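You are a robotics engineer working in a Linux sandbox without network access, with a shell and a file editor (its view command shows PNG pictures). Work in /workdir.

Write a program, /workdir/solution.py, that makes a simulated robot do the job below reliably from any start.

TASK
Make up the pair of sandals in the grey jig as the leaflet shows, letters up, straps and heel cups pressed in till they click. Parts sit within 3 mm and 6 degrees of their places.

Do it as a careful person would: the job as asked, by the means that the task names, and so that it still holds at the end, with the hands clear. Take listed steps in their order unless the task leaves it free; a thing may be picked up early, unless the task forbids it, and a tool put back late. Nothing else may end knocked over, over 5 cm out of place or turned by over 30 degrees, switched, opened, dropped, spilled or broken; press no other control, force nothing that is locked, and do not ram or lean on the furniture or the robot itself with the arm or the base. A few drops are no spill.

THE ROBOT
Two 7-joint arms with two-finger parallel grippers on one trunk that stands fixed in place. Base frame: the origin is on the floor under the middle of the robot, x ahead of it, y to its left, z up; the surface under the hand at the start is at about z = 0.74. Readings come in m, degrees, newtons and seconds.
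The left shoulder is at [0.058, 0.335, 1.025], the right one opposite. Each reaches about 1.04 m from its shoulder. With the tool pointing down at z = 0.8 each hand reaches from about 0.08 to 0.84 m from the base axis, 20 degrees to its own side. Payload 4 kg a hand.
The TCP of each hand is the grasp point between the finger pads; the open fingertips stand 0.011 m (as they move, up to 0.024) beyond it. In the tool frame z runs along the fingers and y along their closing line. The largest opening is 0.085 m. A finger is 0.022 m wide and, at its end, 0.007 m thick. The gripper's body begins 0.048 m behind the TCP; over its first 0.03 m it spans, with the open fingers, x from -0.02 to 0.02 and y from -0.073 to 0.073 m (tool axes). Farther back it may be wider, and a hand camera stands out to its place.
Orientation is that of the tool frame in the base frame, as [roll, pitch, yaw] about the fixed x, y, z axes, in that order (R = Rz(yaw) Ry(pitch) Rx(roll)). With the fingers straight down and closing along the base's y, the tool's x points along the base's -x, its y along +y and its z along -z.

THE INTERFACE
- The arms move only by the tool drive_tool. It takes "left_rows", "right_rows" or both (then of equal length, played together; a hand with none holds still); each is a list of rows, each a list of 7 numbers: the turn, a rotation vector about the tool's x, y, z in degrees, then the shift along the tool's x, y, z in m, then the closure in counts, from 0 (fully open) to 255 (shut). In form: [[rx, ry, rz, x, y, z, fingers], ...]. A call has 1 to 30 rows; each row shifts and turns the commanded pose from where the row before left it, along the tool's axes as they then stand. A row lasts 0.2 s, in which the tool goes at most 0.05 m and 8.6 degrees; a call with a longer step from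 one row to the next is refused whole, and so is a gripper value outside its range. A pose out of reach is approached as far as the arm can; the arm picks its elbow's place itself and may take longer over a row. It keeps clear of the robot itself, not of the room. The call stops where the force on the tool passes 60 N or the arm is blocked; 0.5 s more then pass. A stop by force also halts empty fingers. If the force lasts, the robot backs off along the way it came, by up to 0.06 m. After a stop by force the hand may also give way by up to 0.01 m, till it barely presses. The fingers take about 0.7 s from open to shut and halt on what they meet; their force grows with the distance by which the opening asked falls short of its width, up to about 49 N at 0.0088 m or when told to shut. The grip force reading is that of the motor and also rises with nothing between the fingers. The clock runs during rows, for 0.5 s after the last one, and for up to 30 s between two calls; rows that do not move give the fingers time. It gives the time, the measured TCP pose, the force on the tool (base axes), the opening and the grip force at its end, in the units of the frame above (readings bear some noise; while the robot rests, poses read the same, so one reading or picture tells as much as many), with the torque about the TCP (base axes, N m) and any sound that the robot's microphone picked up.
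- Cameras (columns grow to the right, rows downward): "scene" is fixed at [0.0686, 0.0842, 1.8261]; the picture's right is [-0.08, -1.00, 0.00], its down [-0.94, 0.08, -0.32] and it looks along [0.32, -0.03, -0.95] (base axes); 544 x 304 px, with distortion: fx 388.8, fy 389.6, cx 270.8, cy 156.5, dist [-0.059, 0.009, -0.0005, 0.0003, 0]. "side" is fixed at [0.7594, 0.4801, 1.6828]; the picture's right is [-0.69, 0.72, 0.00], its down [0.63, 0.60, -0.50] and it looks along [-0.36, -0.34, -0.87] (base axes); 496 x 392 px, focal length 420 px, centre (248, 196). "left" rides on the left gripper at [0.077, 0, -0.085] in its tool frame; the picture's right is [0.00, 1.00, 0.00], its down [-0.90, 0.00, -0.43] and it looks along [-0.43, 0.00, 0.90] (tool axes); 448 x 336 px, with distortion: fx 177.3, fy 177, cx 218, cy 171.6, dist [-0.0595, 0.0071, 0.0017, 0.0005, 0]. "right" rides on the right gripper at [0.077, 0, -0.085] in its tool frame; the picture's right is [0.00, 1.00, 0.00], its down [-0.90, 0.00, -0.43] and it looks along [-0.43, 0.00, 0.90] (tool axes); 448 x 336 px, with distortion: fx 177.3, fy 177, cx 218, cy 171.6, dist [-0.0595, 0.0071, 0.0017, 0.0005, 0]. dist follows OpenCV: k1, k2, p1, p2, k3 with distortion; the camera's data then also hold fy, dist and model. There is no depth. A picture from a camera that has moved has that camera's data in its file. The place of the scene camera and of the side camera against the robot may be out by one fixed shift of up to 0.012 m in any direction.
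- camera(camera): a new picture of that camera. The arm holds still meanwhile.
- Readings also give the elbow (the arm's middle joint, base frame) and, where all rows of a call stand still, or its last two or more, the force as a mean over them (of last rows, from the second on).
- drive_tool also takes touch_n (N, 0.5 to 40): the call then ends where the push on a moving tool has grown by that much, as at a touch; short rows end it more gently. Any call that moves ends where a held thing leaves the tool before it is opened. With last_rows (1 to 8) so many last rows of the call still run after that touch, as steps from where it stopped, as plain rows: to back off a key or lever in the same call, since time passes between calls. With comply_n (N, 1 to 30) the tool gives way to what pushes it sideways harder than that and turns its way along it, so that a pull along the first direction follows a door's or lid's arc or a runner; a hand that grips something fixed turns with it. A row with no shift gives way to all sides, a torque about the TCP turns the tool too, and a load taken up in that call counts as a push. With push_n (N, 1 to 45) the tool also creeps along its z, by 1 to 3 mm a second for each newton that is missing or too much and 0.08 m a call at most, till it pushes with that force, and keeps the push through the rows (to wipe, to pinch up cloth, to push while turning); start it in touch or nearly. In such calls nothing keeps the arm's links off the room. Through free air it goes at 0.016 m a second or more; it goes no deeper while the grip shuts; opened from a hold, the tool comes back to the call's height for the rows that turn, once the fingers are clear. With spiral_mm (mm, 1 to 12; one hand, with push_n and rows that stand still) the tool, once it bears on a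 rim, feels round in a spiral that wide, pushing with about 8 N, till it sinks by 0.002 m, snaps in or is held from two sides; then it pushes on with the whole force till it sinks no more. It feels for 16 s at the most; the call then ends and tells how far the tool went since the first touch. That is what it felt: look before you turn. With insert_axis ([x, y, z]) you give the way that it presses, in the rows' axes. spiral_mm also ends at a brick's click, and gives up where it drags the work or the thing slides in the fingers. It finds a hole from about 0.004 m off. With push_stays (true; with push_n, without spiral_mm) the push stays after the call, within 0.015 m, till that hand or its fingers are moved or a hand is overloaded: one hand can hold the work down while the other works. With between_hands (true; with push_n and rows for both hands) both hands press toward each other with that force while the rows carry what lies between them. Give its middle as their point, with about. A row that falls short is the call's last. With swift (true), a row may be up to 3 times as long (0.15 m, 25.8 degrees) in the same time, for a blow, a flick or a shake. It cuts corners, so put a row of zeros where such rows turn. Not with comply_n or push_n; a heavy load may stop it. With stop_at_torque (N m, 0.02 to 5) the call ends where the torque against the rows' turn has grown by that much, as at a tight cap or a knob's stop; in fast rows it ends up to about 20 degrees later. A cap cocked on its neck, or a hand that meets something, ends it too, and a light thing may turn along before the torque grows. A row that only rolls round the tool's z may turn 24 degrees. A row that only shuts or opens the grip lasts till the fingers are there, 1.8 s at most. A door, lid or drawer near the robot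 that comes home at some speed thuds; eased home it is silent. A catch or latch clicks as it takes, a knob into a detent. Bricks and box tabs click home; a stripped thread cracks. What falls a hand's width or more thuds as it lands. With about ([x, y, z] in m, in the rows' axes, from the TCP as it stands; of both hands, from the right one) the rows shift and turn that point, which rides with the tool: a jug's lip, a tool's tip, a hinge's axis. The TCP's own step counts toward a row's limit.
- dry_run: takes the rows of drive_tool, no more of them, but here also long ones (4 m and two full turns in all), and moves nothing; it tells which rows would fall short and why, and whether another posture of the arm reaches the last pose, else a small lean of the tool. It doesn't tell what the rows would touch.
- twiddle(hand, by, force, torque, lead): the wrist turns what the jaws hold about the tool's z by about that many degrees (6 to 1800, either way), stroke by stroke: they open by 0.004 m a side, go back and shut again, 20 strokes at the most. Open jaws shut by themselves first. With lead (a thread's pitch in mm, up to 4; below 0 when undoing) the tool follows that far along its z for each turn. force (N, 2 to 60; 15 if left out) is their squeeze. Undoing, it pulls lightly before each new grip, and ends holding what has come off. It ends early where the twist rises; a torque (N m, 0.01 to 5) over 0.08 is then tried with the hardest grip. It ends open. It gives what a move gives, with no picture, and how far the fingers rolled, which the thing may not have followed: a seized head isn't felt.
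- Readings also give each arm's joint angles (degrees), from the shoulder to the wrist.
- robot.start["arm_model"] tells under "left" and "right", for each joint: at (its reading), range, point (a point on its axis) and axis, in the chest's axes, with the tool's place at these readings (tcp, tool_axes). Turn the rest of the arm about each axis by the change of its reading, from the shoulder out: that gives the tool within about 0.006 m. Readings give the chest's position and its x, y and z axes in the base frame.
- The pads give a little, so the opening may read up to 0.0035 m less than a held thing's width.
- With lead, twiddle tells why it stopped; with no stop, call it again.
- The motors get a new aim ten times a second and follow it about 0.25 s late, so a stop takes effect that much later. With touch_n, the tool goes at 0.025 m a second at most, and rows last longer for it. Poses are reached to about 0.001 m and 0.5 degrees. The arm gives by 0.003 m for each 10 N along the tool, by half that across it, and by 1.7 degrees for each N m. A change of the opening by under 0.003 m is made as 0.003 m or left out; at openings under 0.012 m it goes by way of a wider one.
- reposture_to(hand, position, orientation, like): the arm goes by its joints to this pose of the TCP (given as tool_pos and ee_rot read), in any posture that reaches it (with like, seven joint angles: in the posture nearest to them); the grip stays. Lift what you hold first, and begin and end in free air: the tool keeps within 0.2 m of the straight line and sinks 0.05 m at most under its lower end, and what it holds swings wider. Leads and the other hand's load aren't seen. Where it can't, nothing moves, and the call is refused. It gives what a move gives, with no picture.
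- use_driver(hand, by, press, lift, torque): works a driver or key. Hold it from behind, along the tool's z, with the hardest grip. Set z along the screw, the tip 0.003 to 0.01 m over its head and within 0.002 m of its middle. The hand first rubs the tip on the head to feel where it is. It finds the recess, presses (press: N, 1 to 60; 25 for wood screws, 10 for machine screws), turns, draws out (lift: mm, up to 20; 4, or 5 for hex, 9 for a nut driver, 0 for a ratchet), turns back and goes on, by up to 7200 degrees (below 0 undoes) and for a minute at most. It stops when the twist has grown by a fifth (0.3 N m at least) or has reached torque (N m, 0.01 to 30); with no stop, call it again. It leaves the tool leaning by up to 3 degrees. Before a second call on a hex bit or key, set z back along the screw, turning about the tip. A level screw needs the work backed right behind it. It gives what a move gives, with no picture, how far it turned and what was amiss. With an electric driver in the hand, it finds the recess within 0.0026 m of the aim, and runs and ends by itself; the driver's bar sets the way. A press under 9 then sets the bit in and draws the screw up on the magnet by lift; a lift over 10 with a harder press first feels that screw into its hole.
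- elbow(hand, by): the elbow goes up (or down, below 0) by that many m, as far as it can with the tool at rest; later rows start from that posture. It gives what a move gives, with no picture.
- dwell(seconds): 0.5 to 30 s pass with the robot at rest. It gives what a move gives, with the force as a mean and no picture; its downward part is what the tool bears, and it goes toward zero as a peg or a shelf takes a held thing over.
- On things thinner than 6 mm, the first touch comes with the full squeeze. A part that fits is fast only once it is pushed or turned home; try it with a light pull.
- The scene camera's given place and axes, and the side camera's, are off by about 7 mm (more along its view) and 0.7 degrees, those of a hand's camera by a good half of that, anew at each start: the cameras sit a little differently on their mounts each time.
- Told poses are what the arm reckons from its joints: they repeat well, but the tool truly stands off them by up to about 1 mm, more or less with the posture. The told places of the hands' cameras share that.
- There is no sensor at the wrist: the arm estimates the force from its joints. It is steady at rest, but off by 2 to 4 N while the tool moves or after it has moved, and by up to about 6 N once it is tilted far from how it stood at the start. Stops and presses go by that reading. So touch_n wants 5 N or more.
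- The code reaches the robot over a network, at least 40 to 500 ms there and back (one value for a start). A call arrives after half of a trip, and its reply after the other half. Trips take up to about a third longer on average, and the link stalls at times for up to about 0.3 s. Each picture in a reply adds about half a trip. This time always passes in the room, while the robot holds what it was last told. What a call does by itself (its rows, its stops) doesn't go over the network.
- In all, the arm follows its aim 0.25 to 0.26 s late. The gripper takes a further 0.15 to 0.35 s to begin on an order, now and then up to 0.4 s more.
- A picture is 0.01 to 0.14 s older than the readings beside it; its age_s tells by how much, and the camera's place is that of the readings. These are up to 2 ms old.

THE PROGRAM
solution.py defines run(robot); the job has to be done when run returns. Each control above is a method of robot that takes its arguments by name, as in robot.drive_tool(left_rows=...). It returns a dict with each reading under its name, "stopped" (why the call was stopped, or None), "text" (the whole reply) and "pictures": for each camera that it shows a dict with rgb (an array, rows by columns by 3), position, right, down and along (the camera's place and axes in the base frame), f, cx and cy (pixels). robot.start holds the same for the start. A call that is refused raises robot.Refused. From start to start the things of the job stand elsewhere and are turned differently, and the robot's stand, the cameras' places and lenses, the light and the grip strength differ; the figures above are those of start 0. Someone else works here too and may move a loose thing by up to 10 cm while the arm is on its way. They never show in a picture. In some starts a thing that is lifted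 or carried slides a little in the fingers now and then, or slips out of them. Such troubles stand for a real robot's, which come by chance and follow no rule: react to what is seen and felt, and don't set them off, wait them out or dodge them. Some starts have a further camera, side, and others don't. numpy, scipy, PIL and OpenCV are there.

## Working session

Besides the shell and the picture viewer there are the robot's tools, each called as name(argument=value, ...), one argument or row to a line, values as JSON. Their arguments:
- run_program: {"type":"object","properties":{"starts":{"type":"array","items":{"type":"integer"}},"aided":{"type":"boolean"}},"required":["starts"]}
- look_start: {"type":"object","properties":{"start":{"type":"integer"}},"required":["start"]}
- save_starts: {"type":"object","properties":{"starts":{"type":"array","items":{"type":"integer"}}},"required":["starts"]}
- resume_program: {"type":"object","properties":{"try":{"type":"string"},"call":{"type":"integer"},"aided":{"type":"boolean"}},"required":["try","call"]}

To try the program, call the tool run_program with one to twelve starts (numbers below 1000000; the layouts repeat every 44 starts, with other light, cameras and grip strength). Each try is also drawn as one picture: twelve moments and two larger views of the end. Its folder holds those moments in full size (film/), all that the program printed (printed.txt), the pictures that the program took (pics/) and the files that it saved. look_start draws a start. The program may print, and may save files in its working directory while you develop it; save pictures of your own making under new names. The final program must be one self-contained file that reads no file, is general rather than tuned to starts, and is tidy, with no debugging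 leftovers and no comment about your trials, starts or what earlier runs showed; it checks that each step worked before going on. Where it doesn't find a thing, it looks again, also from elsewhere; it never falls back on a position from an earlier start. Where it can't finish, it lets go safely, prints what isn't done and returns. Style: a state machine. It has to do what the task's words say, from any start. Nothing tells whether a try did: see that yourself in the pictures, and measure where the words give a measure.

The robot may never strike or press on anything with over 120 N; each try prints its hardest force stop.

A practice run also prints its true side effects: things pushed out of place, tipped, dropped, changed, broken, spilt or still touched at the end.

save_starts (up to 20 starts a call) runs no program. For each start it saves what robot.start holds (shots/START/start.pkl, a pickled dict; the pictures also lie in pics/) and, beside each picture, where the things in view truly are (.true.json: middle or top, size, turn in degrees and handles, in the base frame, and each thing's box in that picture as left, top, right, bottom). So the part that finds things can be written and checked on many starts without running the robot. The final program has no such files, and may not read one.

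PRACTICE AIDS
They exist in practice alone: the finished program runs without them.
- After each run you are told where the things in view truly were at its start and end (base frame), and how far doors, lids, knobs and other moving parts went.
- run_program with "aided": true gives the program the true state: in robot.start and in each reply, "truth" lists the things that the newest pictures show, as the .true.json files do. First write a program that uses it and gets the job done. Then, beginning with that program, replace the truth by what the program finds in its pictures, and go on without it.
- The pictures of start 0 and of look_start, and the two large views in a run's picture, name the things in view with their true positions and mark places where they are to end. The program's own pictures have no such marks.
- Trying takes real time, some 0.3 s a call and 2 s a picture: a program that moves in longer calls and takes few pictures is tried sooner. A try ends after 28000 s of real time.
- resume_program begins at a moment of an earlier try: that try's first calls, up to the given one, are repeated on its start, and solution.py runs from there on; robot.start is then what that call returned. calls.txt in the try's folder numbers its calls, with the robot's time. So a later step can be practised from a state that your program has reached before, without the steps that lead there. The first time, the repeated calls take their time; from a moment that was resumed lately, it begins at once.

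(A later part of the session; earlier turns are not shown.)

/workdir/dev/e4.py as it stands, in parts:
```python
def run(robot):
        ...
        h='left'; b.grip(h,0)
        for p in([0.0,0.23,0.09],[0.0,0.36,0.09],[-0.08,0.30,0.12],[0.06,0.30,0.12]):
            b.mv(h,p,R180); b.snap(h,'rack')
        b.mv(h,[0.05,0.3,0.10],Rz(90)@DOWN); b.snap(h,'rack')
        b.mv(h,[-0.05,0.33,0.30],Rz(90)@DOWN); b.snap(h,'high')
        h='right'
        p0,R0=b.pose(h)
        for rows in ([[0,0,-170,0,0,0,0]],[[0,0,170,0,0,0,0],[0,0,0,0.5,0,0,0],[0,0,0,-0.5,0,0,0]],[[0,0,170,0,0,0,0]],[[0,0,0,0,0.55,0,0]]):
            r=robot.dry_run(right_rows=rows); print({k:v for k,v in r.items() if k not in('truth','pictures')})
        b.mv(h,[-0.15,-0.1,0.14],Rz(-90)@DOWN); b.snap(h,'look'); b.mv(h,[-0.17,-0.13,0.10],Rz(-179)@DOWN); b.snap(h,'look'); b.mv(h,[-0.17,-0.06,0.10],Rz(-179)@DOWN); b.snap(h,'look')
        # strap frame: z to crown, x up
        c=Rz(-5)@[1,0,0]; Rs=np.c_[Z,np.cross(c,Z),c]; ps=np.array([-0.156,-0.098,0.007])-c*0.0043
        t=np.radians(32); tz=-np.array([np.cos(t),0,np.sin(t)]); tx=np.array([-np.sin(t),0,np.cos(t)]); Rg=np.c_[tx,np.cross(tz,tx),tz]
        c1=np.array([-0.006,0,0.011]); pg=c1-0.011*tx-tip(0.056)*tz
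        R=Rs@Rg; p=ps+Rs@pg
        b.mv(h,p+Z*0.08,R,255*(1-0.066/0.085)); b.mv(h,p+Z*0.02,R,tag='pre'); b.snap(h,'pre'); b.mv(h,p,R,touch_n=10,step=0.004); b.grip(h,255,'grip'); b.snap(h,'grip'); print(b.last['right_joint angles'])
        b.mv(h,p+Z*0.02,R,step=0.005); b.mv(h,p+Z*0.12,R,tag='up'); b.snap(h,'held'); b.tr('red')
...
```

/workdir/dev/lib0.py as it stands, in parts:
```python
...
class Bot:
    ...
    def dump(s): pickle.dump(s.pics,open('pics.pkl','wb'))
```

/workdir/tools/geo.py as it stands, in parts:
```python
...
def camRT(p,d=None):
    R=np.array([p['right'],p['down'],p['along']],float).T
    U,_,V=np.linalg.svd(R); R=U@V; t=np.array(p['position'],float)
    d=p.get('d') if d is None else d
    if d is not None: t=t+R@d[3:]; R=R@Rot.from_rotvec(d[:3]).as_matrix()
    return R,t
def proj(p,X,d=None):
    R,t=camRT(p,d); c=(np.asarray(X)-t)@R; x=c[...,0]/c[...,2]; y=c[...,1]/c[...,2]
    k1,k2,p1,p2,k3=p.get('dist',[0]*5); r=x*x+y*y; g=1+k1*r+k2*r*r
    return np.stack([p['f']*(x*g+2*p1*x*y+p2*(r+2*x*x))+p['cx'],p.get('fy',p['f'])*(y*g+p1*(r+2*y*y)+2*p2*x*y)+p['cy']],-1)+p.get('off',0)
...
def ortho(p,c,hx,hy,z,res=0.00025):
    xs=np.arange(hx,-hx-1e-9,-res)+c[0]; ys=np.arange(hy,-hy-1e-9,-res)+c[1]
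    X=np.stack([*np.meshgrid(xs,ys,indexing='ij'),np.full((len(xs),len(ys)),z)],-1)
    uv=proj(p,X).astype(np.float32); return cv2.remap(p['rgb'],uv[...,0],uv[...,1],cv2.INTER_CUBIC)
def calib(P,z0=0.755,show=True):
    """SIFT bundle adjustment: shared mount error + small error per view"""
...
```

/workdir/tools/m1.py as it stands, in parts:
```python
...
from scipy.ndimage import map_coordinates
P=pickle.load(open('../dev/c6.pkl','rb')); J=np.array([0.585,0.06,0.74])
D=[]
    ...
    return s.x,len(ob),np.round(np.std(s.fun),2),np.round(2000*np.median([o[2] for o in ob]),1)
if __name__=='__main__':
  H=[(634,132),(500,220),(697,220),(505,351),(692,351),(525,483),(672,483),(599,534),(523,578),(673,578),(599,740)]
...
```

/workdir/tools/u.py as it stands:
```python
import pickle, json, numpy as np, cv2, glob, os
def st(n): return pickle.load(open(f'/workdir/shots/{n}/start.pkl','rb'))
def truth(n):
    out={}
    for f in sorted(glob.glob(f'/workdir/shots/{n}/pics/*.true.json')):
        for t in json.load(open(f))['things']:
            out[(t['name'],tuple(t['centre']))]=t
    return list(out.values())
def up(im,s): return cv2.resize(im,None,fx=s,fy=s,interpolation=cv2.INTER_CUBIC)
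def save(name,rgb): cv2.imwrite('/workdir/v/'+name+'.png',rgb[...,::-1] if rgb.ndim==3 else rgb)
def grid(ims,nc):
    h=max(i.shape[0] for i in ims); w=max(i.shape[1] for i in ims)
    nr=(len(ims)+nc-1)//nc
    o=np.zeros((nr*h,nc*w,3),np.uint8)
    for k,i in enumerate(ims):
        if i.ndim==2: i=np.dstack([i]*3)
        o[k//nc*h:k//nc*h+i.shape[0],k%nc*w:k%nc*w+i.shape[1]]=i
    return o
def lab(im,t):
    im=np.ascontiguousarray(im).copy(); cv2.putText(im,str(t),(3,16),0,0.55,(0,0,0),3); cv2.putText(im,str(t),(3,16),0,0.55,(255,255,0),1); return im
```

View /workdir/v/a.png

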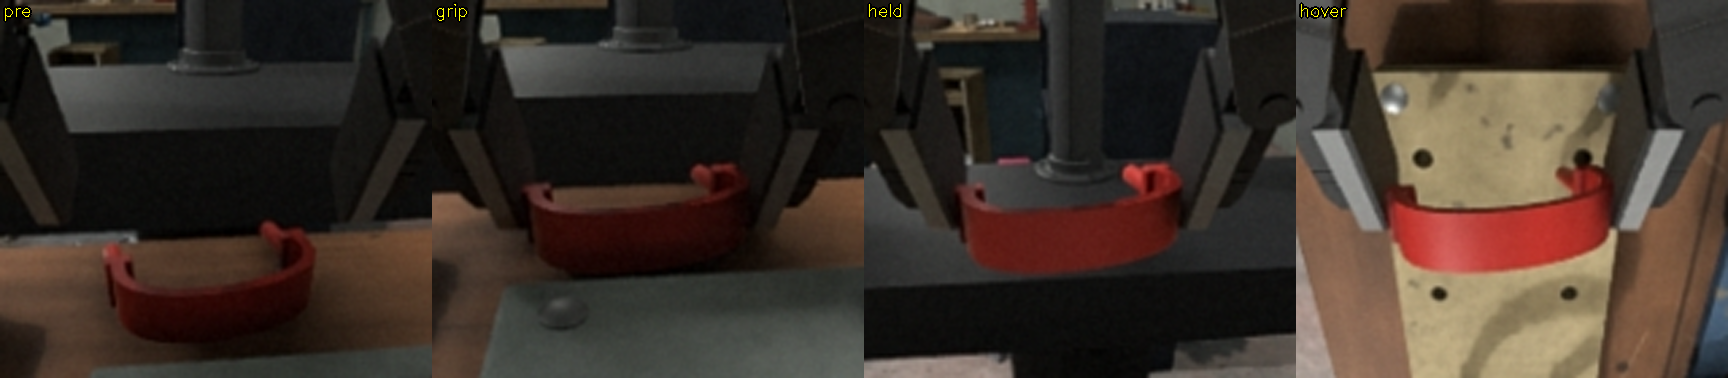

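```bash
cd /workdir/tools; cat > m3.py <<'E'
from geo import *
P=pickle.load(open('../runs/008_start0/pics.pkl','rb'))
P7=pickle.load(open('../runs/007_start0/pics.pkl','rb'))
L=[p for p in P if p['cam']=='left']+[P7[i] for i in (3,5,7,16,19,20,22,23,24,27,28,30,31)]; Rr=[p for i,p in enumerate(P) if p['cam']=='right' and i not in(9,10)]
calib(L); calib(Rr)
for Q in (P,P7):
    for p in Q:
        ref=L if p['cam']=='left' else Rr
        if 'd' not in p: p['d']=np.mean([q['d'] for q in ref],0); p['off']=ref[0]['off']
pickle.dump(P,open('../dev/c8.pkl','wb')); pickle.dump(P7,open('../dev/c7.pkl','wb'))
E
python3 m3.py; cat > m4.py <<'E'
from geo import *
def og(p,B,c,hx,hy,z,res,step=20):
    im=ortho(p,np.array(B)+np.array(c)/1000,hx/1000,hy/1000,0.74+z/1000,res/1000).copy()
    for x in range(-400,400,step):
        r=int(round((c[0]+hx-x)/res))
        if 0<=r<im.shape[0]: im[r,::4]=(0,255,255); cv2.putText(im,str(x),(0,r),0,0.35,(255,255,255),1)
    for y in range(-800,800,step):
        r=int(round((c[1]+hy-y)/res))
        if 0<=r<im.shape[1]: im[::4,r]=(0,255,255); cv2.putText(im,str(y),(r,10),0,0.35,(255,255,255),1)
    return im
if __name__=='__main__':
    P=pickle.load(open('../dev/c8.pkl','rb')); B=(0.485,0.06)
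    save('a',grid([og(P[5],B,(40,340),250,340,0,0.8,50),og(P[25],B,(40,-340),250,340,0,0.8,50),np.vstack([og(P[3],B,(50,292),78,170,z,0.4)[a:a+313] for z,a in((8,0),(20,70))]),np.vstack([og(P[16],B,(-112,-292),55,170,15,0.4),og(P[20],B,(40,-292),69,170,26,0.4)])],2))
    Hs=np.zeros((100,360))
    ims=[st(n)['pictures'][c]['rgb'][:200] for n in range(44) for c in('left','right')]+[p['rgb'] for f in('c6','c7','c8') for p in pickle.load(open(f'../dev/{f}.pkl','rb'))]
    for im in ims:
        h=cv2.cvtColor(im.astype(np.float32)/255,cv2.COLOR_RGB2HSV).reshape(-1,3); h=h[h[:,2]>0.2]
        Hs+=np.histogram2d(1-h[:,1],(h[:,0]+30)%360,bins=(100,360),range=((0,1),(0,360)))[0]
    im=cv2.applyColorMap((np.log1p(Hs)/np.log1p(Hs.max())*255).astype(np.uint8),cv2.COLORMAP_TURBO)[...,::-1]; im=cv2.resize(im[:,:280],None,fx=6,fy=5,interpolation=0)
    for hh in range(-30,250,10): im[::4,(hh+30)*6]=255; cv2.putText(im,str(hh),((hh+30)*6,10),0,0.4,(255,255,255),1)
    im[::50,::4]=255; save('b',im)
E
python3 m4.py
```

```text
n 2376 med px 0.1371764736670175 rot [ 0.2117 -0.0775  0.3976] t [-1.799  -8.7792 20.229 ] off [-0.6619 -0.3217]
per view sd [0.0213 0.0307 0.0213] [0.2385 0.2021 0.3294]
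n 2051 med px 0.24908809862802694 rot [-0.076  -0.6656  0.1521] t [-1.1717  3.3183  3.5027] off [-0.4391 -0.0635]
per view sd [0.0139 0.0397 0.0344] [0.2998 0.2087 0.2016]
```

View /workdir/v/a.png

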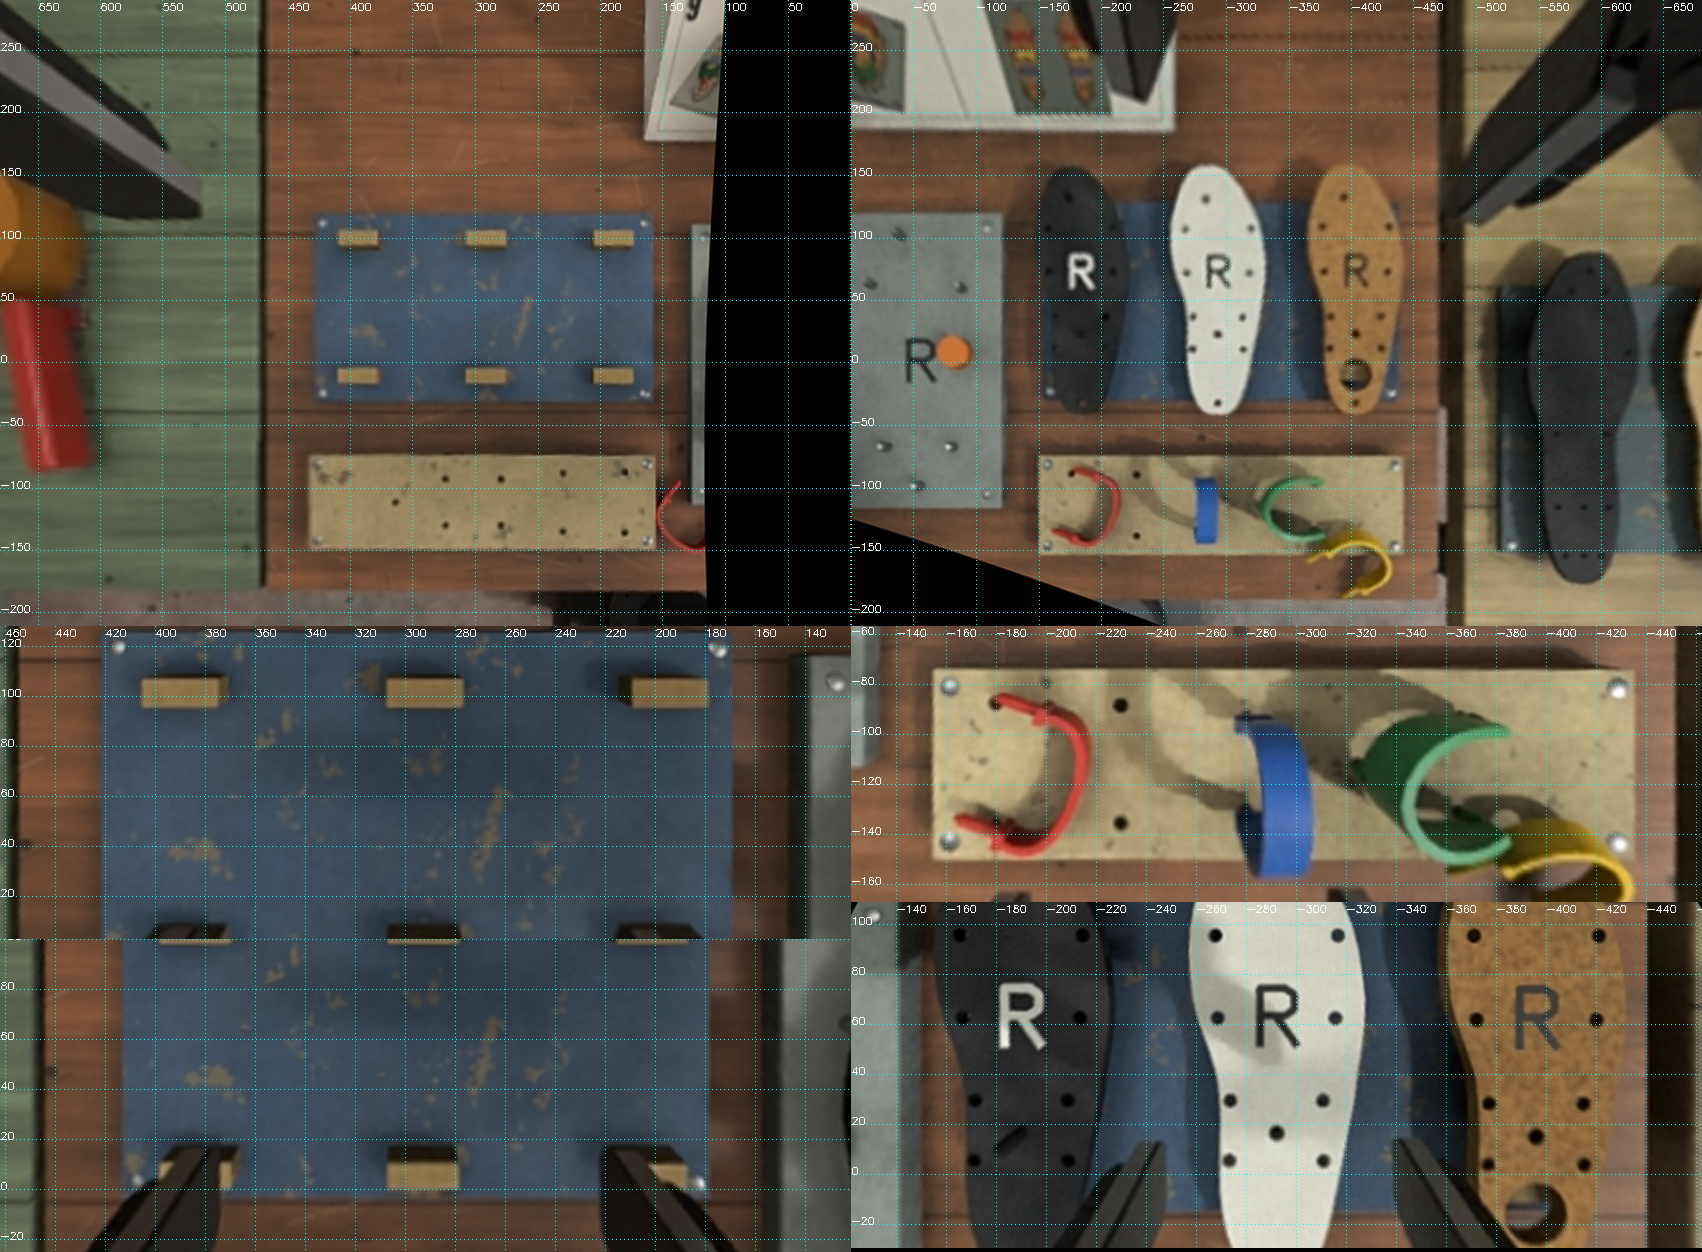

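View /workdir/v/b.png

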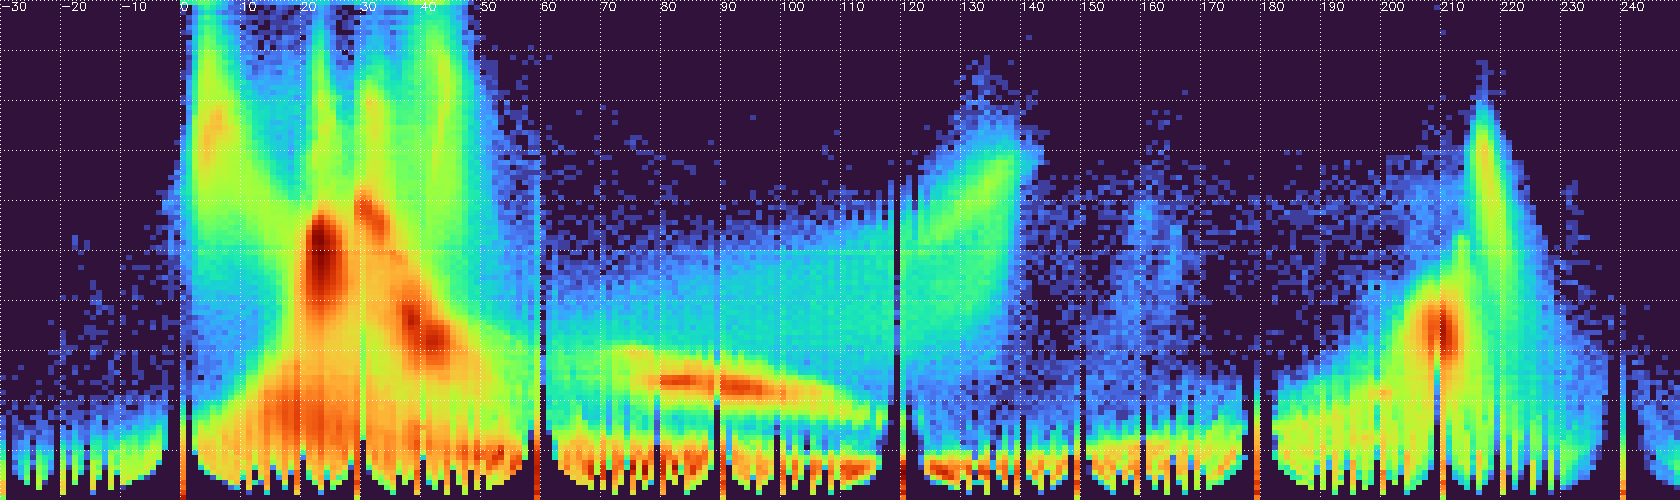

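```bash
cd /workdir/tools; cat > m5.py <<'E'
from geo import *
from m4 import og
from scipy.ndimage import map_coordinates
P=pickle.load(open('../dev/c6.pkl','rb')); O=np.array([0.58525,0.06077+0.292,0.7655])
# sole outline: top edge of the midsole
def edge(p,X,n,r=0.006,ch=0,sign=-1):
    s=np.linspace(-r,r,121); uv=proj(p,X+s[:,None]*n); v=map_coordinates(p['rgb'][...,ch].astype(float),[uv[:,1],uv[:,0]],order=3)
    d=sign*np.gradient(v); w=np.clip(d-0.7*d.max(),0,None); return (w*s).sum()/w.sum()
xs=[-92,-90,-86,-80,-72,-60,-45,-30,-20,-10,0,10,20,30,40,50,60,70,78,85,89,91.5]
p=P[8]
print('ends',[round((x+edge(p,O+[x,y,0],np.array([np.sign(x),0,0]))*np.sign(x))*1000,2) for x,y in((-.092,0),(.092,-.008))])
for x in xs:
    c=-0.007 if x>75 else 0
    print((x,*[float(round(1000*(c+sg*(0.022+edge(p,O+[x/1000,c+sg*0.022,0],np.array([0,sg,0]),0.02) if abs(x)>55 else (lambda y0:y0+edge(p,O+[x/1000,sg*y0,0],np.array([0,sg,0]),0.004))(np.interp(x,[-45,-30,-20,-10,0,10,20,30,40,50],[26,29,30,32,33,34,35,35,34,31] if sg>0 else [24,24,24,24,27,31,34,35,35,34])/1000))),1)) for sg in(1,-1)]),end=', ')
print()
B=(0.53525,0.06077)
P8=pickle.load(open('../dev/c8.pkl','rb'))
p=P[7]; Rc,t=camRT(p,np.zeros(6)); a=np.radians(25.5); M=np.array([[0,1,0],[-np.cos(a),0,-np.sin(a)],[-np.sin(a),0,np.cos(a)]]).T; Rt=Rc@M.T; tt=t-Rt@[.077,0,-.085]
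def padimg(y0):
    y,z=np.meshgrid(y0+np.arange(-15,15,.15),np.arange(-40,20,.15)); X=tt+np.stack([0*y+11,y,z],-1)/1000@Rt.T
    uv=proj(p,X,np.mean([q['d'] for q in P],0)).astype(np.float32); im=cv2.remap(np.mean([q['rgb'] for q in P],0).astype(np.uint8),uv[...,0],uv[...,1],cv2.INTER_CUBIC); im=np.clip(im*2.,0,255).astype(np.uint8)
    for k in range(13): im[min(399,int(k*5/.15)),::4]=(0,255,255)
    for k in range(6): im[::4,int(k*5/.15)]=(0,255,255)
    return im
save('a',grid([og(P[8],B,(62,292),20,20,25.5,.1,5),og(P8[20],(0.4855,0.06),(62,-292),20,20,26,.1,5),og(P[5],B,(0,62),24,24,11.5,.12,5),og(P[5],B,(0,-62),24,24,11.5,.12,5),np.hstack([padimg(45),padimg(-45)]),og(P[7],B,(-10,175),30,30,7.5,.15,5),og(P[13],B,(-10,175),30,30,7.5,.15,5),og(P[13],B,(110,175),30,30,7.5,.15,5)],4))
E
python3 m5.py
```

```text
ends [np.float64(-93.73), np.float64(91.7)]
(-92, 9.1, -9.2), (-90, 11.7, -11.8), (-86, 14.8, -14.9), (-80, 17.8, -17.7), (-72, 20.5, -20.2), (-60, 23.3, -22.0), (-45, 26.4, -22.8), (-30, 29.3, -22.2), (-20, 31.0, -22.8), (-10, 32.3, -24.1), (0, 33.8, -27.2), (10, 35.1, -31.2), (20, 35.1, -33.7), (30, 34.1, -34.7), (40, 32.5, -34.9), (50, 29.7, -34.2), (60, 25.7, -32.1), (70, 20.0, -29.2), (78, 15.0, -26.1), (85, 8.8, -22.0), (89, 4.2, -18.7), (91.5, 0.2, -13.0), 
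```

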